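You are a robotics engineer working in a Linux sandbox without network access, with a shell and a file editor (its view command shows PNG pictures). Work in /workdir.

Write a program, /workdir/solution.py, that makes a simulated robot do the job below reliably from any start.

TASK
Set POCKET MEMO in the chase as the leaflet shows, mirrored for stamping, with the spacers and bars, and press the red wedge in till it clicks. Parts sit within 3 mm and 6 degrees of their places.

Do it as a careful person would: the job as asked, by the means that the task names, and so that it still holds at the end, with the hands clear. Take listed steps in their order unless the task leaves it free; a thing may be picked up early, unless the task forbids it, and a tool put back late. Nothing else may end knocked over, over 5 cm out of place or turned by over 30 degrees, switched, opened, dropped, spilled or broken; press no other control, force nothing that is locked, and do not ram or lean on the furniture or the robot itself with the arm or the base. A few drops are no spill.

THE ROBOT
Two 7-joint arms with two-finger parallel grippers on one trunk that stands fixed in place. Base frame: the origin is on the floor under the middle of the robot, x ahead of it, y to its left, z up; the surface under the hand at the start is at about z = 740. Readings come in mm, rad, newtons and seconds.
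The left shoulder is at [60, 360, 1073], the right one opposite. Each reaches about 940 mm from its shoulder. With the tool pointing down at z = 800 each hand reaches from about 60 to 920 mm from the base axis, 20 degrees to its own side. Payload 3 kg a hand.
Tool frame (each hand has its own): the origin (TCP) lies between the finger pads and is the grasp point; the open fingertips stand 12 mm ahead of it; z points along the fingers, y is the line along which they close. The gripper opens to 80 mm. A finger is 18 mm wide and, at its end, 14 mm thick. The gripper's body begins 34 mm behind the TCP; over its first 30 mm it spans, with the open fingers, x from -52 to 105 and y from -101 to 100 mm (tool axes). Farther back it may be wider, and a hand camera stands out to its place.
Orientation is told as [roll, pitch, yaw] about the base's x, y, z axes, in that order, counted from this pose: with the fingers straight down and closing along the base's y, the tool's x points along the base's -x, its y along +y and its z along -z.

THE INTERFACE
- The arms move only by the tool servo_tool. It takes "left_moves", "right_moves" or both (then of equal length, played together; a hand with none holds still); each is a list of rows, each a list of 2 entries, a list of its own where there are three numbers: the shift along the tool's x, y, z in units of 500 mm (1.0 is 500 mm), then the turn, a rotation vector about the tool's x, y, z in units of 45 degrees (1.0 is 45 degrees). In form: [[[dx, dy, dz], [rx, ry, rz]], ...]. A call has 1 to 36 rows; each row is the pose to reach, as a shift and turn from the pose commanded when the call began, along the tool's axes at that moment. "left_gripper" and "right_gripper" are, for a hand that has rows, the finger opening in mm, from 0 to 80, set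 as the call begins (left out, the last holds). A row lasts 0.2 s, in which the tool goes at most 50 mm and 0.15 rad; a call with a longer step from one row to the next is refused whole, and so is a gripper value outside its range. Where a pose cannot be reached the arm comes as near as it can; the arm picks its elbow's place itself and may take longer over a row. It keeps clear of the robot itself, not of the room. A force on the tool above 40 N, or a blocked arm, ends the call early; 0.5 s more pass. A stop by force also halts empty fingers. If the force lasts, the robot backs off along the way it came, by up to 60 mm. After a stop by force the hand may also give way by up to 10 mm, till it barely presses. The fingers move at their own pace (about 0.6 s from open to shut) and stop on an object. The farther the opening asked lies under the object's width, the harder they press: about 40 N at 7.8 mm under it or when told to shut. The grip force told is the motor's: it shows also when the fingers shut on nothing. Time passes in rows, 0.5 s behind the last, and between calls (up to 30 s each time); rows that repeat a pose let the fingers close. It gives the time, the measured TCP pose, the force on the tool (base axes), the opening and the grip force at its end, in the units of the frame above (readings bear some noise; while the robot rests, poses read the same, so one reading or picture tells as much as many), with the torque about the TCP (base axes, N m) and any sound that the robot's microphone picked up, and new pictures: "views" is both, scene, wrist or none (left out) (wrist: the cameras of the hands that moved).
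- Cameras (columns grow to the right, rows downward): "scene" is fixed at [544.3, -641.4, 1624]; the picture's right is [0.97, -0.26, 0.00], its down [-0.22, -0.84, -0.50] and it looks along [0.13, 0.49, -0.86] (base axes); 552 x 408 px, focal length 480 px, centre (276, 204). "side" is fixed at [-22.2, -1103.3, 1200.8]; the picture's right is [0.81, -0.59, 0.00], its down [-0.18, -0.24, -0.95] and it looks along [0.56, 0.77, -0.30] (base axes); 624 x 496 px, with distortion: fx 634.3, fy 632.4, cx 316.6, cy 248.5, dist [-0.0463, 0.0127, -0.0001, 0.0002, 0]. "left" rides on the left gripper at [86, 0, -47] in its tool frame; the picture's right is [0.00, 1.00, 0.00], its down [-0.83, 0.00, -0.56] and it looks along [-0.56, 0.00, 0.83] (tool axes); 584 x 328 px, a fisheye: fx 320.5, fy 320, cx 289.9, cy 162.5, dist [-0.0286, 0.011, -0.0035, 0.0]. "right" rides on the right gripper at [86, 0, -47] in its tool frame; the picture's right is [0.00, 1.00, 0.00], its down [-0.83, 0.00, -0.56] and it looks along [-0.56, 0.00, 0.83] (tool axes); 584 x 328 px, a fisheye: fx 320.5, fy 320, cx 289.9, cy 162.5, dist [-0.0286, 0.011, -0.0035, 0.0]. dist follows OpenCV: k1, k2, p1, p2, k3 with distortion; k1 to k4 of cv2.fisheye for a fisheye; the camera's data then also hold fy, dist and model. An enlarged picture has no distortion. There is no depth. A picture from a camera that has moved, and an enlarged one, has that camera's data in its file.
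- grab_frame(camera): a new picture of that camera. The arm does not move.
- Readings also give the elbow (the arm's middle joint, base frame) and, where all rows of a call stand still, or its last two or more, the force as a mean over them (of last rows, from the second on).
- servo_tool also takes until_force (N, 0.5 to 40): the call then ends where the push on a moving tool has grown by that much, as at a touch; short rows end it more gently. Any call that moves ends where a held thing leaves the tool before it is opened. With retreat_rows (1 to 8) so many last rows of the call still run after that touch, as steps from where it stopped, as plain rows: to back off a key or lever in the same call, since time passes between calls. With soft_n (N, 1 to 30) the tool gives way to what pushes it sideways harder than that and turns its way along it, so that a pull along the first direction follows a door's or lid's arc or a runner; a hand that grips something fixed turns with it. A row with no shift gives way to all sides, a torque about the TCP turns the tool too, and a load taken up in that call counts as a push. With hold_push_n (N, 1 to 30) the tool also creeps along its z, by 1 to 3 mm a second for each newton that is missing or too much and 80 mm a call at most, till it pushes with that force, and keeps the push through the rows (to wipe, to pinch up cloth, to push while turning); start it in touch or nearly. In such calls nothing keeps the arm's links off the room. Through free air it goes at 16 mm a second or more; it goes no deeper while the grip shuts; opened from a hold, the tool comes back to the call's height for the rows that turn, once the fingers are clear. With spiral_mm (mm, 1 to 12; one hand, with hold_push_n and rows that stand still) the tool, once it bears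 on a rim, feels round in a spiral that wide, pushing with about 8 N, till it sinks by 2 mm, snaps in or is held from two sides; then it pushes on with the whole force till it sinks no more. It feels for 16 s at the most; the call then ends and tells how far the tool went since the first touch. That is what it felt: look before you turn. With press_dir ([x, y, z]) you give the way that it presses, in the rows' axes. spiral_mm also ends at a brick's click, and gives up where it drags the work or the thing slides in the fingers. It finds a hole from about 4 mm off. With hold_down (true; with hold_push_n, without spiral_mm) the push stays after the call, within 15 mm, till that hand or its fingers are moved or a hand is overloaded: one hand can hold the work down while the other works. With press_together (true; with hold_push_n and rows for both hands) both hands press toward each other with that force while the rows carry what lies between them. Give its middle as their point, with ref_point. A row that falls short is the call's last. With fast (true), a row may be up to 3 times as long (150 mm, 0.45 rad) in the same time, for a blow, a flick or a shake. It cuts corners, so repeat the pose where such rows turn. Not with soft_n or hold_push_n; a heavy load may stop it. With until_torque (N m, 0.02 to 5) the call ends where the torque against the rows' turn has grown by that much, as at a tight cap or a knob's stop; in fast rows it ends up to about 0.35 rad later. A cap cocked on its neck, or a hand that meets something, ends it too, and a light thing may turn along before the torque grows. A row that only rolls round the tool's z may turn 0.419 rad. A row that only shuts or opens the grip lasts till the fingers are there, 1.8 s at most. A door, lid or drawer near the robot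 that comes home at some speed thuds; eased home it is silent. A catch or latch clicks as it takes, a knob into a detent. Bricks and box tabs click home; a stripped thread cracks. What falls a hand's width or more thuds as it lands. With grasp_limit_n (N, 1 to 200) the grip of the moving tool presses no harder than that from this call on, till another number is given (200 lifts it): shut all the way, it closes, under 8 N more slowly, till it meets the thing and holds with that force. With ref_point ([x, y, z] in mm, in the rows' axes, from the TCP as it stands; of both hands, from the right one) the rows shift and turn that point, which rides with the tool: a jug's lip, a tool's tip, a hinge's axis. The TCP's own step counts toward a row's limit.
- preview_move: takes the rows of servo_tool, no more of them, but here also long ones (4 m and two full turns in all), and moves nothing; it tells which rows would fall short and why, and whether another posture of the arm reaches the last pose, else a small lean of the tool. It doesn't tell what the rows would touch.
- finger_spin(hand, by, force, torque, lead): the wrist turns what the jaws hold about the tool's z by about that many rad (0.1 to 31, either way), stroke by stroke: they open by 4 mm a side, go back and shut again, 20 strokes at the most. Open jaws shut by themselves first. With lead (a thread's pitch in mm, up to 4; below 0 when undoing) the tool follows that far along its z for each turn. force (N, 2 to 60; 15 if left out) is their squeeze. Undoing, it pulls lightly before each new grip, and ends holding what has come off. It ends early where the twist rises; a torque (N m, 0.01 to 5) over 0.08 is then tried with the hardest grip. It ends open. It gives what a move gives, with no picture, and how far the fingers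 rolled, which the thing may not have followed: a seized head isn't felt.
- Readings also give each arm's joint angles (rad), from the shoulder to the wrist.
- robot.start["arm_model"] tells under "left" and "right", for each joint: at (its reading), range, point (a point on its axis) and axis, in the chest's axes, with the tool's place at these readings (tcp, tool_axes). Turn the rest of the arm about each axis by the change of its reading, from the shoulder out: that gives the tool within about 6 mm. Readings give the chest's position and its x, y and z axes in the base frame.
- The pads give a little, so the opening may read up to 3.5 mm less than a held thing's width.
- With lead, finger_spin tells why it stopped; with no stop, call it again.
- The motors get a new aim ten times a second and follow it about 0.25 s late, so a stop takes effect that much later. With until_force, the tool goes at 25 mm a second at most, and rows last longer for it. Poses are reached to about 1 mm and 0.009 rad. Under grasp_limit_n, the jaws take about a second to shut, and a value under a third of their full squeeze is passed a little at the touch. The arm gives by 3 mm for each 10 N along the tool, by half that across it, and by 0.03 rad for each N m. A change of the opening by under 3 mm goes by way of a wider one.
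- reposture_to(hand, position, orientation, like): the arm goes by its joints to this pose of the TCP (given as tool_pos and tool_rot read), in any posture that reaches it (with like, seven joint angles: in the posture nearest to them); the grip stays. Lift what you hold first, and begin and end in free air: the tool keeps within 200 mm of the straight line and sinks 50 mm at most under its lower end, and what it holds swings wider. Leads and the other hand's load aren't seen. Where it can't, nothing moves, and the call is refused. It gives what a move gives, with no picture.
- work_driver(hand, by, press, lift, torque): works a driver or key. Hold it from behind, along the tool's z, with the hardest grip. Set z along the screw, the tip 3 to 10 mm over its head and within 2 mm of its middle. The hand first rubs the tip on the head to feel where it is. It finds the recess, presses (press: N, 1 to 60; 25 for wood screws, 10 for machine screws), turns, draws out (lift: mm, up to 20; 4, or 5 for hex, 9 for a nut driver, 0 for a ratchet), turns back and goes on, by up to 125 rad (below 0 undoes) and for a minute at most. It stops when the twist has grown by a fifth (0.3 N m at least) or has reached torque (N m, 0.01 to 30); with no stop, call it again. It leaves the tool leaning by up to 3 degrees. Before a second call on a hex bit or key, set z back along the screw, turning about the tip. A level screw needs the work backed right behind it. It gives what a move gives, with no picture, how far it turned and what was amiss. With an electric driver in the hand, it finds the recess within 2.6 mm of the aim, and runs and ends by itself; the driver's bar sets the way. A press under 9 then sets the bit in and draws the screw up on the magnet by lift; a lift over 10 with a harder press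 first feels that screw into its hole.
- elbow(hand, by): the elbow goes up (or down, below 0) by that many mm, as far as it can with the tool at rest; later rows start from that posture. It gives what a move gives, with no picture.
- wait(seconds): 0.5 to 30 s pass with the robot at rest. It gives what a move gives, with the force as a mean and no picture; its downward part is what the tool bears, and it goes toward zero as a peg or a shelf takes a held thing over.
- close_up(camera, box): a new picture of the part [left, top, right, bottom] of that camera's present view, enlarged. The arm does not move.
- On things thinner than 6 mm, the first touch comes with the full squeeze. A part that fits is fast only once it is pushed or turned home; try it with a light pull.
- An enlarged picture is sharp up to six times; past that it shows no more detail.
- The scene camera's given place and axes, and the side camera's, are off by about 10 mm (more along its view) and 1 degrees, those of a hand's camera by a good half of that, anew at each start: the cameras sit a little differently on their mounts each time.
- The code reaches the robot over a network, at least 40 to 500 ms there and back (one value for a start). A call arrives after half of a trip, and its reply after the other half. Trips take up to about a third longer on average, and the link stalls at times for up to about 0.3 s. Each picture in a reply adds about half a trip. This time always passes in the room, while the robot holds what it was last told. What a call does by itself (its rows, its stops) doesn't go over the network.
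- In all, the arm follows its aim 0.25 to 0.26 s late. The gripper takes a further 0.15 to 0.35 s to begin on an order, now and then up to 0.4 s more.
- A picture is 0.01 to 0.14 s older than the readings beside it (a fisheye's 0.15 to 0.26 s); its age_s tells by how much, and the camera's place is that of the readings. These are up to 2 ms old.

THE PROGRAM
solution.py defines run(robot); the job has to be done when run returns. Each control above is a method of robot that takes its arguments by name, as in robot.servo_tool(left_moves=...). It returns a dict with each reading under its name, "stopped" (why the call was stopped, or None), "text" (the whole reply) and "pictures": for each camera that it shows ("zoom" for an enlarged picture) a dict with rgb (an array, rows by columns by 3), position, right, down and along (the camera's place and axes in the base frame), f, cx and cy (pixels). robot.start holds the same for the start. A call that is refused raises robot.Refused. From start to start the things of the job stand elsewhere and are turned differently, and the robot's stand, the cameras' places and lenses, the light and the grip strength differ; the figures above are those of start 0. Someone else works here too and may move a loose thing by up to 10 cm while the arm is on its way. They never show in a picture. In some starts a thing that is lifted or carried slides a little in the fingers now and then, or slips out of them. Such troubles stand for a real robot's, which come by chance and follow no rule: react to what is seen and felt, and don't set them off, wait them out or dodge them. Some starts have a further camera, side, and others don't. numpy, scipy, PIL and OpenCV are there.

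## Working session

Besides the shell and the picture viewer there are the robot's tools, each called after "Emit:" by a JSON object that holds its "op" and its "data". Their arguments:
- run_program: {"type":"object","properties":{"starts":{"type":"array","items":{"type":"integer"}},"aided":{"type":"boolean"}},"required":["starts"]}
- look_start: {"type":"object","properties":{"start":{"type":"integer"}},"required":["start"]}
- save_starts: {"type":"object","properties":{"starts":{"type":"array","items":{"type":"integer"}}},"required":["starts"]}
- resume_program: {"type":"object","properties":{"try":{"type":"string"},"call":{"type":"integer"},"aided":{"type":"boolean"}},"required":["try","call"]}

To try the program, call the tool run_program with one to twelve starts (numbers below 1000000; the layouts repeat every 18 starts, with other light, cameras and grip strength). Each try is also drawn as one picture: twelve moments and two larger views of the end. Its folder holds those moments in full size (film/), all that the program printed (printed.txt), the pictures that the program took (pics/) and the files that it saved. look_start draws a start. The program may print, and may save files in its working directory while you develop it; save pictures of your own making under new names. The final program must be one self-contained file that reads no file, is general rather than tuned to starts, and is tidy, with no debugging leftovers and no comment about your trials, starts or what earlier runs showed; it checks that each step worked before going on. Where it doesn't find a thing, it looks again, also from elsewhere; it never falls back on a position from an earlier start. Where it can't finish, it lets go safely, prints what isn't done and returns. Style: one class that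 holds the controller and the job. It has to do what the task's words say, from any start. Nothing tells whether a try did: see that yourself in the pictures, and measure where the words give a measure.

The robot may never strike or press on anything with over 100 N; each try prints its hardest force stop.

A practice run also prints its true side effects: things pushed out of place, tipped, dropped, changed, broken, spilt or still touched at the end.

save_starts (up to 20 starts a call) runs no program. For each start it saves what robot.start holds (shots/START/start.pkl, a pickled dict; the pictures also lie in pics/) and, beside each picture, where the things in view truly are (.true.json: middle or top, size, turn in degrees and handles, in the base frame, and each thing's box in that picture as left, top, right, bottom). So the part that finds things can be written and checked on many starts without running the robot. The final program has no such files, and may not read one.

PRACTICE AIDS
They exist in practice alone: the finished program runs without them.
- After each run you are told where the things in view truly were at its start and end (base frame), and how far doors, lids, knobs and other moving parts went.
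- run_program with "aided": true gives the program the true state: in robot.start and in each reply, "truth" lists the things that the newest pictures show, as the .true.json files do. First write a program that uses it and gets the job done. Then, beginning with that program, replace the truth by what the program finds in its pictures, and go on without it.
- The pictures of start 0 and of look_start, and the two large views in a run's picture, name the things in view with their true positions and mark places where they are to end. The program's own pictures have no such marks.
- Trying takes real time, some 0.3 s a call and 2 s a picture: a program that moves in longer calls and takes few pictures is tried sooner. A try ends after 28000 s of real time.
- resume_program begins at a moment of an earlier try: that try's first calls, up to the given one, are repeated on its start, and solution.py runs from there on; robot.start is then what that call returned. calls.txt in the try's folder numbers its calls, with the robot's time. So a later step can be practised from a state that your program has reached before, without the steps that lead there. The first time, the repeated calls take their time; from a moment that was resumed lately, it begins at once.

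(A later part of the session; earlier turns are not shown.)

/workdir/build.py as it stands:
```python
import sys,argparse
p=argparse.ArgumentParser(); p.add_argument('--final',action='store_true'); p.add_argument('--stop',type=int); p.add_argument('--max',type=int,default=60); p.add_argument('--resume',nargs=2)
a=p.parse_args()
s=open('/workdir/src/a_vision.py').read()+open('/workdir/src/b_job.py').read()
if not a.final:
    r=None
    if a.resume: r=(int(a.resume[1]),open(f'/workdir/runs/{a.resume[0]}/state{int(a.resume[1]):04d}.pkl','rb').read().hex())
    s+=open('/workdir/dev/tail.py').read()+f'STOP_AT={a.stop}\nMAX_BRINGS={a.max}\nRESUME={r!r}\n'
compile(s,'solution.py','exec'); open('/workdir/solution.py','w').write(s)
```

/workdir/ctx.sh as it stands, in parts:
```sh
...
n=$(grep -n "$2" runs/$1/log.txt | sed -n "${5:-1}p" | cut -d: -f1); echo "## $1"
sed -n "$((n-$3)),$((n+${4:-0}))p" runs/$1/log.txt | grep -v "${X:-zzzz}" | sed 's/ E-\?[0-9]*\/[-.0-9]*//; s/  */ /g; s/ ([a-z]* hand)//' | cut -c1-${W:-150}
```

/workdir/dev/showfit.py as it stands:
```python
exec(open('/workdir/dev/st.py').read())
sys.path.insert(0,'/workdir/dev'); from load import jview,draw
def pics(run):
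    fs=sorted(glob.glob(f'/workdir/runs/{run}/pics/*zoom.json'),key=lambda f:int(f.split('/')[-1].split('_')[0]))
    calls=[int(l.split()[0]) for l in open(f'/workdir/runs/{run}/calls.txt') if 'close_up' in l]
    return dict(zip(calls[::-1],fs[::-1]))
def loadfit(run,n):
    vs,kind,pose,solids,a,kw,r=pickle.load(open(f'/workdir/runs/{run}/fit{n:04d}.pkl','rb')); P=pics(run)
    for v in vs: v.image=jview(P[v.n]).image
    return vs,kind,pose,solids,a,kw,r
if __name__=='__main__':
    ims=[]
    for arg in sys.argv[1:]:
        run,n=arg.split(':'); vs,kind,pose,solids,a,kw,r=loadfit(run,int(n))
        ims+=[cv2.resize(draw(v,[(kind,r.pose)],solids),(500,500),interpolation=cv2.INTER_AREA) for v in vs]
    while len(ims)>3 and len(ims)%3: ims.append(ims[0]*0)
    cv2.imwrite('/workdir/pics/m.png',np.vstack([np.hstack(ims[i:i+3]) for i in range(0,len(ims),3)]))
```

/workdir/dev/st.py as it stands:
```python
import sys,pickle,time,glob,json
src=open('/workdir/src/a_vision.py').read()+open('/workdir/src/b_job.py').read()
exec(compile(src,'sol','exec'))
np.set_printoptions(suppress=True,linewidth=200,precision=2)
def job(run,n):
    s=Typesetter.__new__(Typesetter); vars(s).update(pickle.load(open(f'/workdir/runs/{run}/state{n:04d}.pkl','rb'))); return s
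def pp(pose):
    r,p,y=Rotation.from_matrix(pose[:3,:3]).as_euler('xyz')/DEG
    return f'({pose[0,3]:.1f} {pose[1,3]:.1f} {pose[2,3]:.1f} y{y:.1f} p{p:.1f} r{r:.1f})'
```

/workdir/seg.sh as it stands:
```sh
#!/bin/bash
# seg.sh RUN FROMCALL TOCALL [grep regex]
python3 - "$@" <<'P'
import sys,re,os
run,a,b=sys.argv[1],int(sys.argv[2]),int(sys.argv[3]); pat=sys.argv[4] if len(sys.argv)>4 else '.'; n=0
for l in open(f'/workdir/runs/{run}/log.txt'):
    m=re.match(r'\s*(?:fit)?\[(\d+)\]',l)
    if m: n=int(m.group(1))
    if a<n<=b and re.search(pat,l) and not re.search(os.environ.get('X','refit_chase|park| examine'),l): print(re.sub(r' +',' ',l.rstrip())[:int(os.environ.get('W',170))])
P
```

```bash
cd /workdir && W=165 X='refit_chase|park| examine|check_slot|wedge|steer.*E-?[0-9]+/[-.0-9]+ $' ./seg.sh 040_start36 205 920 'fit|===|!!|STOP|SLOT|FELT' | sed 's/ E-\?[0-9]*\/[-.0-9]*//; s/ ([a-z]* hand)//' | head -70
```

```text
 fit[207] take E (529.5 5.3 751.2 y0.1 p-0.1 r90.3) d[-0.2 0. 0. ] share 0.54/0.35/59 true [530.0, 6.0] z[740.0, 762.0] y0.0 t90
[214] t436 r put_down (529.7 7.5 759.6 y90.0 p46.2 r0.0) e[-0.3 1.1 2.2] F[-0.6, 0.8, 0.2] w13.6 STOP row 11: touch
=== TOPPLED 216
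=== BRING E at call 216
 fit[228] FALLEN E (529.5 7.5 752.8 y0.1 p-0.6 r179.7) d[ 0.5 -0.3 1.6] share 0.95/0.57/192 true [530.0, 8.0] z[740.0, 763.0] y0.0 t180
 fit[230] take E (529.9 7.4 752.8 y0.4 p-0.6 r179.7) d[ 0.4 -0.2 -0. ] share 1.00/0.69/36 true [530.0, 8.0] z[740.0, 763.0] y0.0 t180
[236] t497 l put_down (526.0 -6.4 760.0 y-120.0 p46.5 r0.0) e[ 0.2 -0.5 1.8] F[-0.5, -0.3, 0.1] w13.6 STOP row 11: touch
=== BRING E at call 239
 fit[253] FALLEN E (528.0 -3.2 751.1 y-29.7 p-0.4 r-89.8) d[ 0. -0.5 -0.1] share 0.92/0.60/205 true [529.0, -3.0] z[740.0, 762.0] y-30.0 t90
 fit[257] take E (527.9 -3.6 751.2 y-29.6 p-0.4 r-89.8) d[-0.1 -0.4 0. ] share 1.00/0.77/59 true [529.0, -3.0] z[740.0, 762.0] y-30.0 t90
=== BRING E at call 266
 fit[280] FALLEN E (526.9 -5.8 751.1 y-29.7 p-0.1 r-0.1) d[-0.1 0.2 -0.1] share 0.96/0.67/274 true [527.0, -6.0] z[740.0, 763.0] y-30.0 t0
 fit[282] take E (527.0 -5.9 751.1 y-29.5 p-0.1 r-0.1) d[ 0.1 -0.1 -0. ] share 1.00/0.71/61 true [527.0, -6.0] z[740.0, 763.0] y-30.0 t0
 fit[287] view_held E (748.9 -53.5 802.8 y-89.9 p0.5 r-0.2) d[-0.2 0. 0.3] share 1.00/0.67/44 true [749.0, -54.0] z[791.0, 815.0] y-90.0 t0
[293] t637 r feel (748.2 -54.0 776.4 y90.0 p0.6 r-0.0) e[ 0.7 5. -0.5] F[-0.8, 1.0, -0.1] w21.5 STOP row 12: touch
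 FELT [0.5 0. 0. ]
 SLOT E (-0.1 -0.1 0.0 y-0.4 p0.0 r0.0) ('vs true', [0.3, -0.2], -90.0, 0, [748.0, 771.0])
=== BRING T at call 299
```

```bash
cd /workdir && python3 build.py --max 200
```

```text
(no output)
```

Emit:
{"op": "run_program", "data": {"starts": [50,51,52,53,54,55,56,57,58,59,61,66], "aided": true}}

```text
start 50: the program ran to its end; ended at 1318 s after 692 calls; force stops 0; side effects: none; picture: runs/041_start50/film.png
truly, at the start (base frame, mm): letter p type middle [785.0, -349.0, 752.0], turned 21.0 degrees; letter o type middle [917.0, -273.0, 752.0], turned -78.0 degrees; letter c type middle [646.0, 348.0, 752.0], turned 150.0 degrees; letter k type middle [832.0, -264.0, 752.0], turned 63.0 degrees; letter e type middle [561.0, 37.0, 752.0], turned -7.0 degrees; letter t type middle [646.0, -290.0, 756.0], turned -164.0 degrees; blank spacer middle [717.0, -129.0, 748.0], turned 2.0 degrees; letter m type middle [450.0, 60.0, 752.0], turned -69.0 degrees; letter e type middle [756.0, -106.0, 752.0], turned 167.0 degrees; letter m type middle [535.0, -31.0, 752.0], turned 41.0 degrees; letter o type middle [587.0, -443.0, 752.0], turned -158.0 degrees; blank spacer middle [436.0, 270.0, 748.0], turned 77.0 degrees; wide bar middle [388.0, 49.0, 747.0], turned 85.0 degrees; narrow bar middle [701.0, -477.0, 747.0], turned 84.0 degrees; locking wedge middle [843.0, -364.0, 748.0], turned -171.0 degrees; type galley middle [654.0, 146.0, 744.0], turned -92.0 degrees
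truly, at the end (base frame, mm): letter p type middle [654.0, -122.0, 760.0], turned -90.0 degrees; letter o type middle [616.0, -52.0, 760.0], turned 90.0 degrees; letter c type middle [654.0, -87.0, 760.0], turned -90.0 degrees; letter k type middle [654.0, -70.0, 760.0], turned -90.0 degrees; letter e type middle [654.0, -54.0, 760.0], turned -90.0 degrees; letter t type middle [654.0, -39.0, 760.0], turned -90.0 degrees; blank spacer middle [616.0, -36.0, 756.0], turned -90.0 degrees; letter m type middle [616.0, -72.0, 760.0], turned -90.0 degrees; letter e type middle [616.0, -90.0, 760.0], turned -90.0 degrees; letter m type middle [616.0, -107.0, 760.0], turned -90.0 degrees; letter o type middle [654.0, -105.0, 760.0], turned -90.0 degrees; blank spacer middle [616.0, -123.0, 756.0], turned -90.0 degrees; wide bar middle [635.0, -79.0, 755.0], turned 90.0 degrees; narrow bar middle [600.0, -80.0, 755.0], turned 90.0 degrees; locking wedge middle [587.0, -80.0, 757.0], turned -90.0 degrees; letter f type middle [595.0, -220.0, 756.0], turned -95.0 degrees
Trying again: the K has moved.
All is in place, and the wedge has clicked.

start 51: the program ran to its end; ended at 1134 s after 527 calls; force stops 0; side effects: none; picture: runs/041_start51/film.png
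truly, at the start (base frame, mm): letter p type middle [556.0, 5.0, 752.0], turned 43.0 degrees; letter o type middle [498.0, -66.0, 752.0], turned 67.0 degrees; letter c type middle [774.0, -67.0, 752.0], turned -30.0 degrees; letter k type middle [570.0, -60.0, 752.0], turned -154.0 degrees; letter e type middle [768.0, 335.0, 752.0], turned -14.0 degrees; letter t type middle [728.0, -170.0, 752.0], turned -54.0 degrees; blank spacer middle [509.0, -185.0, 748.0], turned 113.0 degrees; letter m type middle [780.0, 27.0, 756.0], turned -58.0 degrees; letter e type middle [586.0, 307.0, 752.0], turned 94.0 degrees; letter m type middle [558.0, 263.0, 752.0], turned -4.0 degrees; letter o type middle [731.0, -243.0, 756.0], turned 143.0 degrees; blank spacer middle [788.0, -150.0, 748.0], turned 13.0 degrees; wide bar middle [686.0, 272.0, 747.0], turned -31.0 degrees; narrow bar middle [557.0, -433.0, 747.0], turned -157.0 degrees; locking wedge middle [765.0, -478.0, 748.0], turned 147.0 degrees; letter f type middle [663.0, -225.0, 756.0], turned -98.0 degrees
truly, at the end (base frame, mm): letter p type middle [703.0, -122.0, 760.0], turned -90.0 degrees; letter o type middle [703.0, -105.0, 760.0], turned 90.0 degrees; letter c type middle [703.0, -88.0, 760.0], turned -90.0 degrees; letter k type middle [703.0, -70.0, 760.0], turned -90.0 degrees; letter e type middle [665.0, -90.0, 760.0], turned -90.0 degrees; letter t type middle [703.0, -39.0, 760.0], turned -90.0 degrees; blank spacer middle [665.0, -37.0, 756.0], turned 90.0 degrees; letter m type middle [665.0, -72.0, 760.0], turned -90.0 degrees; letter e type middle [703.0, -55.0, 760.0], turned -90.0 degrees; letter m type middle [665.0, -107.0, 760.0], turned -90.0 degrees; letter o type middle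 [665.0, -52.0, 760.0], turned 90.0 degrees; blank spacer middle [665.0, -124.0, 756.0], turned 90.0 degrees; wide bar middle [684.0, -80.0, 755.0], turned -90.0 degrees; narrow bar middle [649.0, -80.0, 755.0], turned -90.0 degrees; locking wedge middle [636.0, -80.0, 757.0], turned 90.0 degrees
All is in place, and the wedge has clicked.

start 52: the program ran to its end; ended at 1187 s after 636 calls; force stops 0; side effects: none; picture: runs/041_start52/film.png
truly, at the start (base frame, mm): letter p type middle [517.0, -146.0, 752.0], turned -37.0 degrees; letter o type middle [795.0, -370.0, 752.0], turned -58.0 degrees; letter c type middle [509.0, -40.0, 752.0], turned 110.0 degrees; letter k type middle [852.0, -281.0, 752.0], turned -31.0 degrees; letter e type middle [557.0, 80.0, 752.0], turned -108.0 degrees; letter t type middle [426.0, -368.0, 752.0], turned -138.0 degrees; blank spacer middle [660.0, -430.0, 748.0], turned -143.0 degrees; letter m type middle [477.0, 25.0, 752.0], turned 175.0 degrees; letter e type middle [618.0, 157.0, 756.0], turned 164.0 degrees; letter m type middle [435.0, 283.0, 752.0], turned 128.0 degrees; letter o type middle [689.0, -306.0, 756.0], turned 0.0 degrees; blank spacer middle [495.0, 160.0, 748.0], turned -139.0 degrees; wide bar middle [550.0, 391.0, 747.0], turned -92.0 degrees; narrow bar middle [540.0, -409.0, 747.0], turned 128.0 degrees; locking wedge middle [393.0, -247.0, 748.0], turned -122.0 degrees; letter f type middle [588.0, -186.0, 756.0], turned -93.0 degrees
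truly, at the end (base frame, mm): letter p type middle [652.0, -72.0, 760.0], turned -90.0 degrees; letter o type middle [614.0, -2.0, 760.0], turned -90.0 degrees; letter c type middle [652.0, -38.0, 760.0], turned -90.0 degrees; letter k type middle [652.0, -21.0, 760.0], turned -90.0 degrees; letter e type middle [614.0, -40.0, 760.0], turned -90.0 degrees; letter t type middle [652.0, 10.0, 760.0], turned -90.0 degrees; blank spacer middle [614.0, 13.0, 756.0], turned -90.0 degrees; letter m type middle [614.0, -58.0, 760.0], turned -90.0 degrees; letter e type middle [652.0, -5.0, 760.0], turned -90.0 degrees; letter m type middle [614.0, -23.0, 760.0], turned -90.0 degrees; letter o type middle [652.0, -56.0, 760.0], turned -90.0 degrees; blank spacer middle [614.0, -74.0, 756.0], turned 90.0 degrees; wide bar middle [633.0, -31.0, 755.0], turned 90.0 degrees; narrow bar middle [598.0, -30.0, 755.0], turned -90.0 degrees; locking wedge middle [585.0, -30.0, 757.0], turned 90.0 degrees; letter f type middle [588.0, -186.0, 756.0], turned -93.0 degrees
Trying again: the C has moved.
Trying again: there is no place to look from.
All is in place, and the wedge has clicked.

start 53: the program ran to its end; ended at 1183 s after 588 calls; force stops 0; side effects: none; picture: runs/041_start53/film.png
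truly, at the start (base frame, mm): letter p type middle [555.0, -95.0, 752.0], turned -9.0 degrees; letter o type middle [696.0, -201.0, 756.0], turned 67.0 degrees; letter c type middle [799.0, 28.0, 752.0], turned -88.0 degrees; letter k type middle [796.0, -363.0, 752.0], turned 123.0 degrees; letter e type middle [665.0, 342.0, 752.0], turned 176.0 degrees; letter t type middle [697.0, -363.0, 752.0], turned -72.0 degrees; blank spacer middle [706.0, -148.0, 752.0], turned -142.0 degrees; letter m type middle [604.0, 73.0, 752.0], turned -67.0 degrees; letter e type middle [804.0, -55.0, 752.0], turned -175.0 degrees; letter m type middle [725.0, 133.0, 756.0], turned 81.0 degrees; letter o type middle [562.0, -36.0, 752.0], turned -119.0 degrees; blank spacer middle [504.0, -53.0, 748.0], turned 174.0 degrees; wide bar middle [492.0, 262.0, 747.0], turned 54.0 degrees; narrow bar middle [519.0, -293.0, 747.0], turned 111.0 degrees; locking wedge middle [926.0, -240.0, 748.0], turned 129.0 degrees; type galley middle [717.0, 202.0, 744.0], turned -87.0 degrees
truly, at the end (base frame, mm): letter p type middle [702.0, -72.0, 760.0], turned -90.0 degrees; letter o type middle [664.0, -2.0, 760.0], turned 90.0 degrees; letter c type middle [702.0, -37.0, 760.0], turned -90.0 degrees; letter k type middle [702.0, -20.0, 760.0], turned -90.0 degrees; letter e type middle [664.0, -40.0, 760.0], turned -90.0 degrees; letter t type middle [702.0, 12.0, 760.0], turned -90.0 degrees; blank spacer middle [664.0, -74.0, 756.0], turned -90.0 degrees; letter m type middle [664.0, -57.0, 760.0], turned -90.0 degrees; letter e type middle [702.0, -4.0, 760.0], turned -90.0 degrees; letter m type middle [664.0, -22.0, 760.0], turned -90.0 degrees; letter o type middle [702.0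, -55.0, 760.0], turned -90.0 degrees; blank spacer middle [664.0, 14.0, 756.0], turned 90.0 degrees; wide bar middle [683.0, -30.0, 755.0], turned 90.0 degrees; narrow bar middle [648.0, -30.0, 755.0], turned -90.0 degrees; locking wedge middle [635.0, -30.0, 757.0], turned -90.0 degrees
Trying again: the P has moved.
All is in place, and the wedge has clicked.

start 54: the program ran to its end; ended at 1137 s after 625 calls; force stops 0; side effects: none; picture: runs/041_start54/film.png
truly, at the start (base frame, mm): letter p type middle [583.0, -154.0, 752.0], turned 12.0 degrees; letter o type middle [938.0, -380.0, 752.0], turned -124.0 degrees; letter c type middle [855.0, -12.0, 752.0], turned 173.0 degrees; letter k type middle [834.0, -441.0, 752.0], turned -73.0 degrees; letter e type middle [535.0, -13.0, 752.0], turned 36.0 degrees; letter t type middle [686.0, -413.0, 752.0], turned 72.0 degrees; blank spacer middle [619.0, -372.0, 748.0], turned -37.0 degrees; letter m type middle [552.0, -71.0, 752.0], turned -179.0 degrees; letter e type middle [688.0, 342.0, 752.0], turned -59.0 degrees; letter m type middle [601.0, -37.0, 752.0], turned 62.0 degrees; letter o type middle [599.0, -331.0, 752.0], turned 123.0 degrees; blank spacer middle [736.0, 300.0, 748.0], turned 177.0 degrees; wide bar middle [637.0, 279.0, 747.0], turned 146.0 degrees; narrow bar middle [655.0, -480.0, 747.0], turned 174.0 degrees; locking wedge middle [745.0, -425.0, 748.0], turned -37.0 degrees; letter f type middle [695.0, -220.0, 756.0], turned -95.0 degrees
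truly, at the end (base frame, mm): letter p type middle [753.0, -122.0, 760.0], turned -90.0 degrees; letter o type middle [715.0, -52.0, 760.0], turned 90.0 degrees; letter c type middle [753.0, -87.0, 760.0], turned -90.0 degrees; letter k type middle [753.0, -70.0, 760.0], turned -90.0 degrees; letter e type middle [753.0, -54.0, 760.0], turned -90.0 degrees; letter t type middle [753.0, -39.0, 760.0], turned -90.0 degrees; blank spacer middle [715.0, -123.0, 756.0], turned 90.0 degrees; letter m type middle [715.0, -107.0, 760.0], turned -90.0 degrees; letter e type middle [715.0, -90.0, 760.0], turned -90.0 degrees; letter m type middle [715.0, -72.0, 760.0], turned -90.0 degrees; letter o type middle [753.0, -105.0, 760.0], turned 90.0 degrees; blank spacer middle [715.0, -36.0, 756.0], turned 90.0 degrees; wide bar middle [734.0, -79.0, 755.0], turned -90.0 degrees; narrow bar middle [699.0, -79.0, 755.0], turned 90.0 degrees; locking wedge middle [686.0, -80.0, 757.0], turned -90.0 degrees
All is in place, and the wedge has clicked.

start 55: the program ran to its end; ended at 966 s after 504 calls; force stops 0; side effects: none; picture: runs/041_start55/film.png
truly, at the start (base frame, mm): letter p type middle [790.0, -504.0, 752.0], turned 170.0 degrees; letter o type middle [756.0, -82.0, 752.0], turned 144.0 degrees; letter c type middle [575.0, 182.0, 752.0], turned -80.0 degrees; letter k type middle [748.0, -474.0, 752.0], turned 91.0 degrees; letter e type middle [585.0, 234.0, 752.0], turned -88.0 degrees; letter t type middle [709.0, -351.0, 756.0], turned -145.0 degrees; blank spacer middle [628.0, -461.0, 748.0], turned -115.0 degrees; letter m type middle [610.0, 103.0, 756.0], turned -91.0 degrees; letter e type middle [721.0, 203.0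, 752.0], turned 110.0 degrees; letter m type middle [491.0, 200.0, 752.0], turned 3.0 degrees; letter o type middle [480.0, -169.0, 752.0], turned 27.0 degrees; blank spacer middle [709.0, 122.0, 752.0], turned 96.0 degrees; wide bar middle [489.0, -96.0, 747.0], turned -27.0 degrees; narrow bar middle [607.0, -579.0, 747.0], turned -99.0 degrees; locking wedge middle [703.0, -467.0, 748.0], turned 95.0 degrees; letter f type middle [612.0, -253.0, 756.0], turned -94.0 degrees
truly, at the end (base frame, mm): letter p type middle [652.0, -172.0, 760.0], turned -90.0 degrees; letter o type middle [614.0, -103.0, 760.0], turned 90.0 degrees; letter c type middle [652.0, -138.0, 760.0], turned -90.0 degrees; letter k type middle [652.0, -121.0, 760.0], turned -90.0 degrees; letter e type middle [652.0, -105.0, 760.0], turned -90.0 degrees; letter t type middle [652.0, -89.0, 760.0], turned -90.0 degrees; blank spacer middle [614.0, -87.0, 756.0], turned 90.0 degrees; letter m type middle [614.0, -158.0, 760.0], turned -90.0 degrees; letter e type middle [614.0, -140.0, 760.0], turned -90.0 degrees; letter m type middle [614.0, -123.0, 760.0], turned -90.0 degrees; letter o type middle [652.0, -155.0, 760.0], turned -90.0 degrees; blank spacer middle [614.0, -174.0, 756.0], turned 90.0 degrees; wide bar middle [633.0, -130.0, 755.0], turned 90.0 degrees; narrow bar middle [598.0, -131.0, 755.0], turned -90.0 degrees; locking wedge middle [585.0, -130.0, 757.0], turned 89.0 degrees; letter f type middle [612.0, -253.0, 756.0], turned -94.0 degrees
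All is in place, and the wedge has clicked.

start 56: the program ran to its end; ended at 983 s after 563 calls; force stops 0; side effects: none; picture: runs/041_start56/film.png
truly, at the start (base frame, mm): letter p type middle [578.0, -374.0, 752.0], turned 1.0 degrees; letter o type middle [401.0, -190.0, 752.0], turned -48.0 degrees; letter c type middle [539.0, 314.0, 752.0], turned -42.0 degrees; letter k type middle [521.0, 28.0, 752.0], turned 9.0 degrees; letter e type middle [590.0, 336.0, 752.0], turned 54.0 degrees; letter t type middle [459.0, -245.0, 752.0], turned 85.0 degrees; blank spacer middle [771.0, -147.0, 748.0], turned -144.0 degrees; letter m type middle [634.0, 260.0, 756.0], turned -140.0 degrees; letter e type middle [623.0, 103.0, 752.0], turned 89.0 degrees; letter m type middle [590.0, 198.0, 756.0], turned -171.0 degrees; letter o type middle [626.0, -365.0, 752.0], turned -171.0 degrees; blank spacer middle [713.0, 76.0, 748.0], turned 10.0 degrees; wide bar middle [548.0, 393.0, 747.0], turned -25.0 degrees; narrow bar middle [842.0, -208.0, 747.0], turned -131.0 degrees; locking wedge middle [711.0, -401.0, 748.0], turned 79.0 degrees; letter f type middle [595.0, -120.0, 756.0], turned -95.0 degrees
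truly, at the end (base frame, mm): letter p type middle [652.0, -22.0, 760.0], turned -90.0 degrees; letter o type middle [614.0, 48.0, 760.0], turned -90.0 degrees; letter c type middle [652.0, 12.0, 760.0], turned -90.0 degrees; letter k type middle [652.0, 29.0, 760.0], turned -90.0 degrees; letter e type middle [652.0, 45.0, 760.0], turned -90.0 degrees; letter t type middle [652.0, 61.0, 760.0], turned -90.0 degrees; blank spacer middle [614.0, 63.0, 756.0], turned -90.0 degrees; letter m type middle [614.0, -8.0, 760.0], turned -90.0 degrees; letter e type middle [614.0, 10.0, 760.0], turned -90.0 degrees; letter m type middle [614.0, 27.0, 760.0], turned -90.0 degrees; letter o type middle [652.0, -6.0, 760.0], turned 90.0 degrees; blank spacer middle [614.0, -24.0, 756.0], turned -90.0 degrees; wide bar middle [633.0, 19.0, 755.0], turned -90.0 degrees; narrow bar middle [598.0, 19.0, 755.0], turned 90.0 degrees; locking wedge middle [585.0, 20.0, 757.0], turned 91.0 degrees
All is in place, and the wedge has clicked.

start 57: the program ran to its end; ended at 1301 s after 647 calls; force stops 0; side effects: none; picture: runs/041_start57/film.png
truly, at the start (base frame, mm): letter p type middle [776.0, -405.0, 752.0], turned 165.0 degrees; letter o type middle [767.0, -459.0, 752.0], turned -50.0 degrees; letter c type middle [634.0, 263.0, 752.0], turned 0.0 degrees; letter k type middle [507.0, -339.0, 752.0], turned -52.0 degrees; letter e type middle [480.0, 45.0, 752.0], turned -129.0 degrees; letter t type middle [527.0, -63.0, 752.0], turned -94.0 degrees; blank spacer middle [720.0, -318.0, 752.0], turned 171.0 degrees; letter m type middle [460.0, -48.0, 752.0], turned -45.0 degrees; letter e type middle [731.0, -138.0, 752.0], turned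 -175.0 degrees; letter m type middle [372.0, 63.0, 752.0], turned -176.0 degrees; letter o type middle [461.0, -293.0, 752.0], turned 122.0 degrees; blank spacer middle [511.0, -174.0, 748.0], turned -158.0 degrees; wide bar middle [435.0, 305.0, 747.0], turned 22.0 degrees; narrow bar middle [658.0, -440.0, 747.0], turned -23.0 degrees; locking wedge middle [495.0, -415.0, 748.0], turned 35.0 degrees; type galley middle [650.0, 115.0, 744.0], turned -90.0 degrees
truly, at the end (base frame, mm): letter p type middle [652.0, -122.0, 760.0], turned -90.0 degrees; letter o type middle [652.0, -105.0, 760.0], turned -90.0 degrees; letter c type middle [652.0, -88.0, 760.0], turned -90.0 degrees; letter k type middle [652.0, -71.0, 760.0], turned -90.0 degrees; letter e type middle [652.0, -55.0, 760.0], turned -90.0 degrees; letter t type middle [652.0, -39.0, 760.0], turned -90.0 degrees; blank spacer middle [614.0, -124.0, 756.0], turned 90.0 degrees; letter m type middle [614.0, -108.0, 760.0], turned -90.0 degrees; letter e type middle [614.0, -90.0, 760.0], turned -90.0 degrees; letter m type middle [614.0, -72.0, 760.0], turned -90.0 degrees; letter o type middle [614.0, -52.0, 760.0], turned -90.0 degrees; blank spacer middle [614.0, -36.0, 756.0], turned 90.0 degrees; wide bar middle [633.0, -80.0, 755.0], turned -90.0 degrees; narrow bar middle [598.0, -81.0, 755.0], turned -90.0 degrees; locking wedge middle [585.0, -80.0, 757.0], turned -91.0 degrees; letter f type middle [595.0, -220.0, 756.0], turned -95.0 degrees
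Trying again: the T has slipped out of the fingers.
Trying again: the narrow bar does not sit in its place.
Trying again: the narrow bar does not sit in its place.
All is in place, and the wedge has clicked.

start 58: the program ran to its end; ended at 1017 s after 578 calls; force stops 0; side effects: none; picture: runs/041_start58/film.png
truly, at the start (base frame, mm): letter p type middle [823.0, -310.0, 752.0], turned 109.0 degrees; letter o type middle [602.0, -463.0, 752.0], turned -120.0 degrees; letter c type middle [573.0, 110.0, 756.0], turned 170.0 degrees; letter k type middle [481.0, -457.0, 752.0], turned -99.0 degrees; letter e type middle [448.0, 53.0, 752.0], turned 47.0 degrees; letter t type middle [646.0, -487.0, 752.0], turned 38.0 degrees; blank spacer middle [643.0, -286.0, 752.0], turned -145.0 degrees; letter m type middle [443.0, 99.0, 752.0], turned -69.0 degrees; letter e type middle [490.0, 82.0, 752.0], turned -125.0 degrees; letter m type middle [512.0, -56.0, 752.0], turned -76.0 degrees; letter o type middle [722.0, -324.0, 756.0], turned 28.0 degrees; blank spacer middle [741.0, -143.0, 748.0], turned -140.0 degrees; wide bar middle [479.0, 150.0, 747.0], turned -176.0 degrees; narrow bar middle [483.0, -165.0, 747.0], turned -40.0 degrees; locking wedge middle [830.0, -492.0, 748.0], turned 113.0 degrees; letter f type middle [595.0, -270.0, 756.0], turned -95.0 degrees
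truly, at the end (base frame, mm): letter p type middle [652.0, -172.0, 760.0], turned -90.0 degrees; letter o type middle [614.0, -102.0, 760.0], turned -90.0 degrees; letter c type middle [652.0, -137.0, 760.0], turned -90.0 degrees; letter k type middle [652.0, -120.0, 760.0], turned -90.0 degrees; letter e type middle [614.0, -140.0, 760.0], turned -90.0 degrees; letter t type middle [652.0, -89.0, 760.0], turned -90.0 degrees; blank spacer middle [614.0, -86.0, 756.0], turned -90.0 degrees; letter m type middle [614.0, -122.0, 760.0], turned -90.0 degrees; letter e type middle [652.0, -104.0, 760.0], turned -90.0 degrees; letter m type middle [614.0, -157.0, 760.0], turned -90.0 degrees; letter o type middle [652.0, -155.0, 760.0], turned 90.0 degrees; blank spacer middle [614.0, -174.0, 756.0], turned 90.0 degrees; wide bar middle [633.0, -130.0, 755.0], turned 90.0 degrees; narrow bar middle [598.0, -130.0, 755.0], turned 90.0 degrees; locking wedge middle [585.0, -130.0, 757.0], turned 90.0 degrees; letter f type middle [595.0, -270.0, 756.0], turned -95.0 degrees
All is in place, and the wedge has clicked.

start 59: the program ran to its end; ended at 1040 s after 536 calls; force stops 0; side effects: none; picture: runs/041_start59/film.png
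truly, at the start (base frame, mm): letter p type middle [512.0, -53.0, 752.0], turned 44.0 degrees; letter o type middle [776.0, -306.0, 756.0], turned -141.0 degrees; letter c type middle [772.0, 48.0, 752.0], turned -36.0 degrees; letter k type middle [785.0, -75.0, 752.0], turned -109.0 degrees; letter e type middle [535.0, 204.0, 752.0], turned -135.0 degrees; letter t type middle [712.0, -214.0, 756.0], turned 153.0 degrees; blank spacer middle [623.0, -431.0, 748.0], turned -96.0 degrees; letter m type middle [562.0, -152.0, 752.0], turned 51.0 degrees; letter e type middle [704.0, 201.0, 756.0], turned 24.0 degrees; letter m type middle [659.0, 101.0, 756.0], turned -170.0 degrees; letter o type middle [714.0, -292.0, 756.0], turned -9.0 degrees; blank spacer middle [621.0, 324.0, 748.0], turned 140.0 degrees; wide bar middle [760.0, 353.0, 747.0], turned 178.0 degrees; narrow bar middle [469.0, -374.0, 747.0], turned 27.0 degrees; locking wedge middle [796.0, -439.0, 748.0], turned -37.0 degrees; letter f type middle [655.0, -205.0, 756.0], turned -95.0 degrees
truly, at the end (base frame, mm): letter p type middle [703.0, -72.0, 760.0], turned -90.0 degrees; letter o type middle [665.0, -2.0, 760.0], turned -90.0 degrees; letter c type middle [703.0, -37.0, 760.0], turned -90.0 degrees; letter k type middle [703.0, -20.0, 760.0], turned -90.0 degrees; letter e type middle [665.0, -40.0, 760.0], turned -90.0 degrees; letter t type middle [703.0, 12.0, 760.0], turned -90.0 degrees; blank spacer middle [665.0, 14.0, 756.0], turned -90.0 degrees; letter m type middle [665.0, -22.0, 760.0], turned -90.0 degrees; letter e type middle [703.0, -4.0, 760.0], turned -90.0 degrees; letter m type middle [665.0, -57.0, 760.0], turned -90.0 degrees; letter o type middle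 [703.0, -55.0, 760.0], turned -90.0 degrees; blank spacer middle [665.0, -74.0, 756.0], turned 90.0 degrees; wide bar middle [684.0, -30.0, 755.0], turned 90.0 degrees; narrow bar middle [649.0, -30.0, 755.0], turned -90.0 degrees; locking wedge middle [636.0, -30.0, 757.0], turned -90.0 degrees
All is in place, and the wedge has clicked.

start 61: the program ran to its end; ended at 1113 s after 463 calls; force stops 0; side effects: none; picture: runs/041_start61/film.png
truly, at the start (base frame, mm): letter p type middle [457.0, -290.0, 752.0], turned -79.0 degrees; letter o type middle [444.0, 43.0, 752.0], turned 166.0 degrees; letter c type middle [438.0, 218.0, 752.0], turned 178.0 degrees; letter k type middle [466.0, -132.0, 752.0], turned 104.0 degrees; letter e type middle [574.0, 220.0, 756.0], turned 71.0 degrees; letter t type middle [643.0, -491.0, 752.0], turned 172.0 degrees; blank spacer middle [535.0, -315.0, 752.0], turned 36.0 degrees; letter m type middle [433.0, -65.0, 752.0], turned 95.0 degrees; letter e type middle [433.0, 337.0, 752.0], turned 69.0 degrees; letter m type middle [710.0, 307.0, 752.0], turned 17.0 degrees; letter o type middle [685.0, -88.0, 752.0], turned 10.0 degrees; blank spacer middle [543.0, 304.0, 748.0], turned 77.0 degrees; wide bar middle [608.0, 324.0, 747.0], turned -113.0 degrees; narrow bar middle [468.0, -443.0, 747.0], turned -107.0 degrees; locking wedge middle [778.0, -391.0, 748.0], turned -26.0 degrees; letter n type middle [666.0, 154.0, 756.0], turned -99.0 degrees
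truly, at the end (base frame, mm): letter p type middle [616.0, -82.0, 760.0], turned -96.0 degrees; letter o type middle [617.0, -65.0, 760.0], turned 84.0 degrees; letter c type middle [619.0, -48.0, 760.0], turned -96.0 degrees; letter k type middle [621.0, -31.0, 760.0], turned -96.0 degrees; letter e type middle [623.0, -15.0, 760.0], turned -96.0 degrees; letter t type middle [624.0, 0.0, 760.0], turned -96.0 degrees; blank spacer middle [535.0, -315.0, 752.0], turned 36.0 degrees; letter m type middle [433.0, -65.0, 752.0], turned 95.0 degrees; letter e type middle [433.0, 337.0, 752.0], turned 69.0 degrees; letter m type middle [710.0, 307.0, 752.0], turned 17.0 degrees; letter o type middle [685.0, -88.0, 752.0], turned 10.0 degrees; blank spacer middle [543.0, 304.0, 748.0], turned 77.0 degrees; wide bar middle [599.0, -38.0, 755.0], turned 83.0 degrees; narrow bar middle [468.0, -443.0, 747.0], turned -107.0 degrees; locking wedge middle [778.0, -391.0, 748.0], turned -26.0 degrees; letter f type middle [564.0, -186.0, 756.0], turned -99.0 degrees
Trying again: the wide bar does not sit in its place.
Trying again: the wide bar has slipped out of the fingers.
Stopped, as the wide bar is nowhere to be seen. Not set: wide bar, spacer, M, E, M, O, spacer, narrow bar, wedge. The wedge is not locked.

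start 66: the program ran to its end; ended at 1198 s after 596 calls; force stops 0; side effects: none; picture: runs/041_start66/film.png
truly, at the start (base frame, mm): letter p type middle [688.0, -84.0, 752.0], turned -17.0 degrees; letter o type middle [655.0, -250.0, 756.0], turned 55.0 degrees; letter c type middle [434.0, -152.0, 752.0], turned -109.0 degrees; letter k type middle [552.0, -407.0, 752.0], turned 113.0 degrees; letter e type middle [441.0, 68.0, 752.0], turned 103.0 degrees; letter t type middle [668.0, 16.0, 752.0], turned 48.0 degrees; blank spacer middle [458.0, -314.0, 748.0], turned -121.0 degrees; letter m type middle [432.0, -69.0, 752.0], turned -120.0 degrees; letter e type middle [614.0, 306.0, 752.0], turned 2.0 degrees; letter m type middle [609.0, 241.0, 756.0], turned 157.0 degrees; letter o type middle [386.0, -244.0, 752.0], turned 117.0 degrees; blank spacer middle [414.0, 301.0, 748.0], turned 113.0 degrees; wide bar middle [401.0, 256.0, 747.0], turned 14.0 degrees; narrow bar middle [779.0, -396.0, 747.0], turned -110.0 degrees; locking wedge middle [677.0, -381.0, 748.0], turned -138.0 degrees; letter f type middle [544.0, -160.0, 756.0], turned -95.0 degrees
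truly, at the end (base frame, mm): letter p type middle [602.0, -72.0, 760.0], turned -90.0 degrees; letter o type middle [602.0, -55.0, 760.0], turned 90.0 degrees; letter c type middle [602.0, -37.0, 760.0], turned -90.0 degrees; letter k type middle [602.0, -20.0, 760.0], turned -90.0 degrees; letter e type middle [602.0, -4.0, 760.0], turned -90.0 degrees; letter t type middle [602.0, 12.0, 760.0], turned -90.0 degrees; blank spacer middle [564.0, -73.0, 756.0], turned 90.0 degrees; letter m type middle [564.0, -57.0, 760.0], turned -90.0 degrees; letter e type middle [564.0, -40.0, 760.0], turned -90.0 degrees; letter m type middle [564.0, -22.0, 760.0], turned -90.0 degrees; letter o type middle [564.0, -2.0, 760.0], turned 90.0 degrees; blank spacer middle [564.0, 14.0, 756.0], turned -90.0 degrees; wide bar middle [583.0, -30.0, 755.0], turned -90.0 degrees; narrow bar middle [548.0, -30.0, 755.0], turned 90.0 degrees; locking wedge middle [535.0, -30.0, 757.0], turned -91.0 degrees; letter f type middle [544.0, -160.0, 756.0], turned -95.0 degrees
Trying again: the narrow bar does not sit in its place.
All is in place, and the wedge has clicked.
```

```bash
cd /workdir && grep -n "===\|!!" runs/041_start61/log.txt | tail -7; a=$(grep "BRING wide" runs/041_start61/log.txt | head -1 | awk '{print $NF}'); W=160 X='refit_chase|park| examine|steer.*E-?[0-9]+/[-.0-9]+ $' ./seg.sh 041_start61 $((a+6)) 470 | sed 's/ E-\?[0-9]*\/[-.0-9]*//; s/ ([a-z]* hand)//' | head -70
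```

```text
217:=== BRING T at call 217
250:=== BRING wide bar at call 246
289:!! Trying again: the wide bar does not sit in its place.
291:=== BRING wide bar at call 281
307:!! Trying again: the wide bar has slipped out of the fingers.
309:=== BRING wide bar at call 303
395:!! Stopped, as the wide bar is nowhere to be seen. Not set: wide bar, spacer, M, E, M, O, spacer, narrow bar, wedge. The wedge is not locked.
 fit[253] recognise wide bar (608.2 323.7 746.3 y66.7 p0.1 r0.1) d[ 0.1 0.2 -1. ] share 0.97/0.47/86 true [608.0, 324.0] z[740.0, 754.0] y-113.0 t0
 fit[253] recognise wide bar (607.5 324.6 747.0 y66.7 p-0.0 r-89.9) d[-0.6 1.2 -1.3] share 0.64/0.33/86 true [608.0, 324.0] z[740.0, 754.0] y-113.0 t0
 fit[255] take wide bar (608.5 324.3 746.3 y66.8 p0.1 r0.1) d[0.3 0.7 0. ] share 0.97/0.57/38 true [608.0, 324.0] z[740.0, 754.0] y-113.0 t0
[256] t538 l take (608.5 324.3 772.3 y66.8 p0.1 r0.1) e[0.7 0.3 1.2] F[-0.8, 0.8, -0.2] w29.4
[257] t540 l take (608.5 324.3 772.3 y66.8 p0.1 r0.1) e[0.6 0.2 0.3] F[-0.4, 0.0, 0.5] w29.4
[258] t542 l take (608.5 324.3 756.3 y66.8 p0.1 r0.1) e[-0.2 -0.4 -0.5] F[0.4, 0.6, 1.3] w29.4
[259] t544 l take (608.5 324.3 756.3 y66.8 p0.1 r0.1) e[-0.3 -0.4 -0.7] F[0.0, -0.1, 0.0] w15.2
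 fit[261] view_held wide bar (582.8 -28.2 810.1 y-90.0 p0.9 r-0.1) d[0.2 2.3 2.1] share 0.75/0.35/24 true [583.0, -30.0] z[802.0, 816.0] y90.0 t0
[263] t554 l tilt_in (560.2 -32.5 796.0 y-90.1 p-5.3 r0.0) e[ 0.4 -0. -1.3] F[0.7, 0.1, 0.0] w15.2
[264] t555 l tilt_in (560.2 -32.5 796.0 y-90.1 p-5.3 r0.0) e[ 0.3 -0. -1.2] F[-0.3, -0.4, -0.6] w15.2
[265] t556 l tilt_in (560.2 -32.5 796.0 y-90.1 p-5.3 r0.0) e[-0.5 0.6 0.2] F[0.4, 0.0, -0.1] w15.2
[266] t559 l tilt_in (560.2 -32.4 774.2 y-90.1 p-5.6 r0.0) e[-1.3 -0. 0.1] F[0.0, -0.2, 0.4] w15.2
[267] t562 l feel (560.2 -23.0 774.2 y-90.1 p-5.6 r0.0) e[-1.7 -5.3 0.7] F[0.0, -1.1, 0.5] w15.2 STOP row 10: touch
 FELT [-0.8 -0. -0. ]
[268] t564 l tilt_in (560.2 -28.3 774.3 y-90.1 p-5.6 r0.0) e[0.6 0.1 0.4] F[0.4, -0.5, 0.3] w15.2
[269] t566 l tilt_in (560.2 -30.1 766.1 y-90.1 p-0.1 r0.0) e[1.3 0.2 0.1] F[0.0, -0.3, -1.2] w15.2
[270] t567 l tilt_in (560.2 -30.1 766.1 y-90.1 p-0.1 r0.0) e[1.3 0.1 0. ] F[0.0, -0.3, -0.4] w15.2
[271] t568 l tilt_in (560.2 -30.1 766.1 y-90.1 p-0.1 r0.0) e[0.3 0.6 0.2] F[0.0, -0.7, -0.1] w15.2
[272] t570 l release (560.2 -30.1 766.1 y-90.1 p-0.1 r0.0) e[0.2 0.6 0.1] F[-0.5, -0.9, -0.7] w22.0
[273] t572 l release (560.2 -30.1 788.3 y-90.1 p-0.1 r0.0) e[-0.7 -1.3 -0.6] F[0.2, 0.2, 0.2] w22.0
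[275] t579 l push (539.7 -29.7 764.3 y-0.1 p0.0 r0.0) e[ 0. 0.4 -0.4] F[-0.5, 0.3, -0.2] w39.9
[276] t586 l push (567.2 -29.7 764.3 y-0.1 p0.0 r0.0) e[-1.5 0. -0.3] F[-3.6, -1.4, 1.1] w39.9
[277] t588 l push (564.2 -29.7 790.3 y-0.1 p0.0 r0.0) e[0.8 1.2 0.4] F[0.7, 0.7, 0.0] w39.9
 fit[280] check_slot wide bar (582.5 -29.4 755.3 y-90.0 p-0.0 r0.0) d[0.3 0.4 0. ] share 0.74/0.27/43 true [583.0, -30.0] z[748.0, 762.0] y90.0 t0
 fit[280] check_slot wide bar (580.2 -29.3 755.3 y-89.9 p0.0 r-0.0) d[-2. 0.4 0. ] share 0.82/0.33/50 true [583.0, -30.0] z[748.0, 762.0] y90.0 t0
 fit[280] check_slot wide bar (580.2 -29.4 755.3 y-89.9 p0.0 r-0.0) d[4. 0.4 0. ] share 0.84/0.32/50 true [583.0, -30.0] z[748.0, 762.0] y90.0 t0
 SLOT wide bar (-0.8 -2.2 0.0 y0.2 p0.0 r-0.0) ('vs true', [-2.8, 0.7], 90.0, 0, [748.0, 762.0])
!! Trying again: the wide bar does not sit in its place.
[281] t593 l recover (599.9 -29.8 851.1 y-0.1 p14.0 r-0.0) e[ 1.6 -0.1 -1.4] F[-0.8, -0.5, 0.4] w80.2
=== BRING wide bar at call 281
 fit[295] FALLEN wide bar (536.2 -29.0 756.4 y-90.1 p-0.3 r16.8) d[-23.9 0.8 1.1] share 0.60/0.31/168 true [583.0, -30.0] z[748.0, 762.0] y90.0 t0
 fit[297] take wide bar (536.1 -32.1 756.4 y-90.2 p-0.3 r16.8) d[-0.2 -3.1 -0. ] share 0.58/0.40/33 true [583.0, -30.0] z[748.0, 762.0] y90.0 t0
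[298] t647 r take (531.8 -35.4 783.9 y83.9 p-19.1 r-17.9) e[ 0.1 -0.9 0. ] F[0.2, 0.1, 0.2] w49.0
[299] t648 r take (531.8 -35.4 783.9 y83.9 p-19.1 r-17.9) e[-0.1 -0.6 0.1] F[0.0, -0.2, -0.7] w49.0
[300] t650 r take (531.8 -35.4 767.9 y83.9 p-19.1 r-17.9) e[-0.2 0.8 0.3] F[-0.4, -1.3, 0.1] w49.0
[301] t653 r take (531.8 -35.4 767.9 y83.9 p-19.1 r-17.9) e[0.1 3. 0.6] F[0.3, 2.5, 0.3] w12.5
[302] t654 r steer (420.4 40.0 810.3 y180.0 p-16.6 r0.0) e[111.7 -72.8 -4.7] F[-0.8, 0.4, 0.7] w0.0 STOP row 4: the held thing left the t
!! Trying again: the wide bar has slipped out of the fingers.
[303] t656 r recover (532.1 -32.8 810.3 y84.2 p-19.5 r-17.7) e[ 0.4 -1.8 -1.5] F[0.5, 0.7, 0.5] w0.0
=== BRING wide bar at call 303
 fit[315] FALLEN wide bar (499.5 -27.6 756.6 y0.4 p0.4 r-90.7) d[-36.5 4.7 1.3] share 0.30/0.13/182 true [599.0, -38.0] z[748.0, 762.0] y83.0 t0
 fit[324] FALLEN wide bar (540.9 -31.8 750.7 y84.1 p0.7 r169.3) d[-10.3 3.3 -5.6] share 0.88/0.45/65 true [599.0, -38.0] z[748.0, 762.0] y83.0 t0
 fit[334] FALLEN wide bar (561.8 64.9 762.6 y176.7 p0.2 r-91.9) d[-6.3 10.7 14.3] share 0.48/0.26/212 true [599.0, -38.0] z[748.0, 762.0] y83.0 t0
 fit[380] FALLEN wide bar (507.9 -27.4 756.1 y0.6 p0.8 r-91.0) d[-28. 4.9 0.8] share 0.28/0.12/183 true [599.0, -38.0] z[748.0, 762.0] y83.0 t0
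 fit[389] FALLEN wide bar (542.0 -32.0 750.1 y84.6 p0.7 r71.3) d[-10. 3.2 -6.2] share 0.85/0.38/59 true [599.0, -38.0] z[748.0, 762.0] y83.0 t0
 fit[398] FALLEN wide bar (555.8 -35.3 755.9 y84.0 p-0.0 r166.1) d[-29.8 2. -0.3] share 0.57/0.30/159 true [599.0, -38.0] z[748.0, 762.0] y83.0 t0
 fit[442] FALLEN wide bar (508.4 -27.2 756.8 y-0.3 p0.5 r-87.3) d[-27.5 5. 1.5] share 0.32/0.14/183 true [599.0, -38.0] z[748.0, 762.0] y83.0 t0
 fit[451] FALLEN wide bar (542.0 -32.1 750.5 y84.5 p1.5 r164.5) d[-9.3 0.7 -5.8] share 0.82/0.36/77 true [599.0, -38.0] z[748.0, 762.0] y83.0 t0
 fit[460] FALLEN wide bar (557.7 -33.4 755.0 y83.6 p-0.1 r175.0) d[-27.6 2.7 -1.2] share 0.55/0.25/178 true [599.0, -38.0] z[748.0, 762.0] y83.0 t0
!! Stopped, as the wide bar is nowhere to be seen. Not set: wide bar, spacer, M, E, M, O, spacer, narrow bar, wedge. The wedge is not locked.
[461] t1106 r recover (599.9 -31.5 871.5 y-163.3 p-7.0 r0.0) e[ 0.2 0.6 -0.2] F[-0.4, 0.1, 0.3] w79.9
```

```bash
cd /workdir && cat > dev/raw.py <<'P'
src=open('/workdir/dev/showfit.py').read().split("if __name")[0]; exec(src)
ims=[]
for arg in sys.argv[1:]:
    run,n=arg.split(':'); vs,kind,pose,solids,a,kw,r=loadfit(run,int(n))
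    ims+=[cv2.resize(np.uint8(255*(v.image/255)**.6),(440,440),interpolation=cv2.INTER_AREA)[...,::-1] for v in vs]
while len(ims)>3 and len(ims)%3: ims.append(ims[0]*0)
cv2.imwrite('/workdir/pics/m.png',np.vstack([np.hstack(ims[i:i+3]) for i in range(0,len(ims),3)]))
P
python3 dev/raw.py 041_start61:280 041_start61:295 041_start61:297; grep -h -B3 "SLOT wide" runs/03[35]*/log.txt runs/041*/log.txt | grep -v '^--' | awk '/check_slot/{for(i=1;i<=NF;i++) if($i=="share") printf "%s ",$(i+1)} /SLOT/{print $4,$5,$12,$13}'
```

```text
0.93/0.34/43 0.93/0.34/43 0.91/0.34/44 (0.9 0.3 [-0.3, -0.2],
0.95/0.65/38 0.95/0.65/38 0.95/0.65/38 (-0.9 0.3 [0.0, 0.1],
0.98/0.49/47 0.98/0.49/47 0.98/0.49/47 (-0.8 0.4 [-0.3, 0.6],
0.92/0.46/38 0.97/0.48/36 0.97/0.48/36 (-0.7 0.5 [-0.0, 0.8],
0.90/0.43/40 0.90/0.43/40 0.90/0.42/40 (0.7 0.4 [-0.1, -1.0],
1.00/0.62/41 1.00/0.62/41 1.00/0.61/40 (0.2 0.4 [0.1, -0.3],
0.86/0.41/50 0.92/0.42/50 0.94/0.43/48 (0.1 0.2 [-0.2, -0.1],
0.97/0.50/40 0.97/0.50/40 1.00/0.50/40 (0.8 0.3 [-0.2, -0.8],
0.79/0.33/33 0.88/0.35/48 0.90/0.36/48 (0.9 1.1 [0.7, -0.8],
0.98/0.44/45 0.98/0.44/45 0.98/0.44/45 (1.0 0.4 [0.1, -0.9],
(-0.7 0.4 [0.0, 0.0],
(-0.8 0.3 [-0.1, 0.0],
(1.0 0.6 [0.1, -1.4],
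(-1.7 0.7 [0.2, 1.1],
(1.0 0.5 [0.1, 0.4],
(-0.8 0.3 [-0.6, 0.5],
(0.8 0.2 [0.3, -0.9],
(0.9 0.8 [0.5, -1.0],
(0.8 0.6 [0.1, -0.7],
(0.9 0.5 [-0.4, -0.8],
(-1.1 0.4 [0.0, 1.0],
(0.8 0.1 [0.0, -0.1],
1.00/0.57/41 1.00/0.56/42 1.00/0.56/42 (-1.0 0.5 [0.0, 0.2],
0.90/0.36/42 0.90/0.36/42 0.90/0.36/42 (0.8 0.6 [0.3, 0.1],
0.98/0.55/47 1.00/0.56/47 1.00/0.56/46 (0.7 0.3 [0.2, -0.4],
1.00/0.39/48 1.00/0.39/44 1.00/0.38/48 (0.9 0.5 [-0.1, -0.7],
0.98/0.36/48 0.98/0.36/48 0.92/0.36/48 (-0.9 0.3 [0.1, 0.2],
0.84/0.49/43 0.84/0.49/43 0.84/0.48/45 (-0.8 0.3 [-0.1, 0.6],
0.95/0.51/42 0.90/0.49/42 0.93/0.51/42 (0.8 0.3 [-0.3, -0.1],
0.97/0.52/38 0.97/0.52/38 0.97/0.52/38 (0.8 0.4 [0.2, -1.0],
0.97/0.53/37 1.00/0.54/37 0.97/0.52/38 (0.9 0.4 [0.0, -0.8],
0.96/0.41/46 0.96/0.41/46 0.96/0.41/46 (0.9 0.2 [0.0, -0.1],
0.74/0.27/43 0.82/0.33/50 0.84/0.32/50 (-0.8 -2.2 [-2.8, 0.7],
1.00/0.56/40 1.00/0.56/40 1.00/0.56/40 (0.9 0.6 [0.0, -0.5],
```

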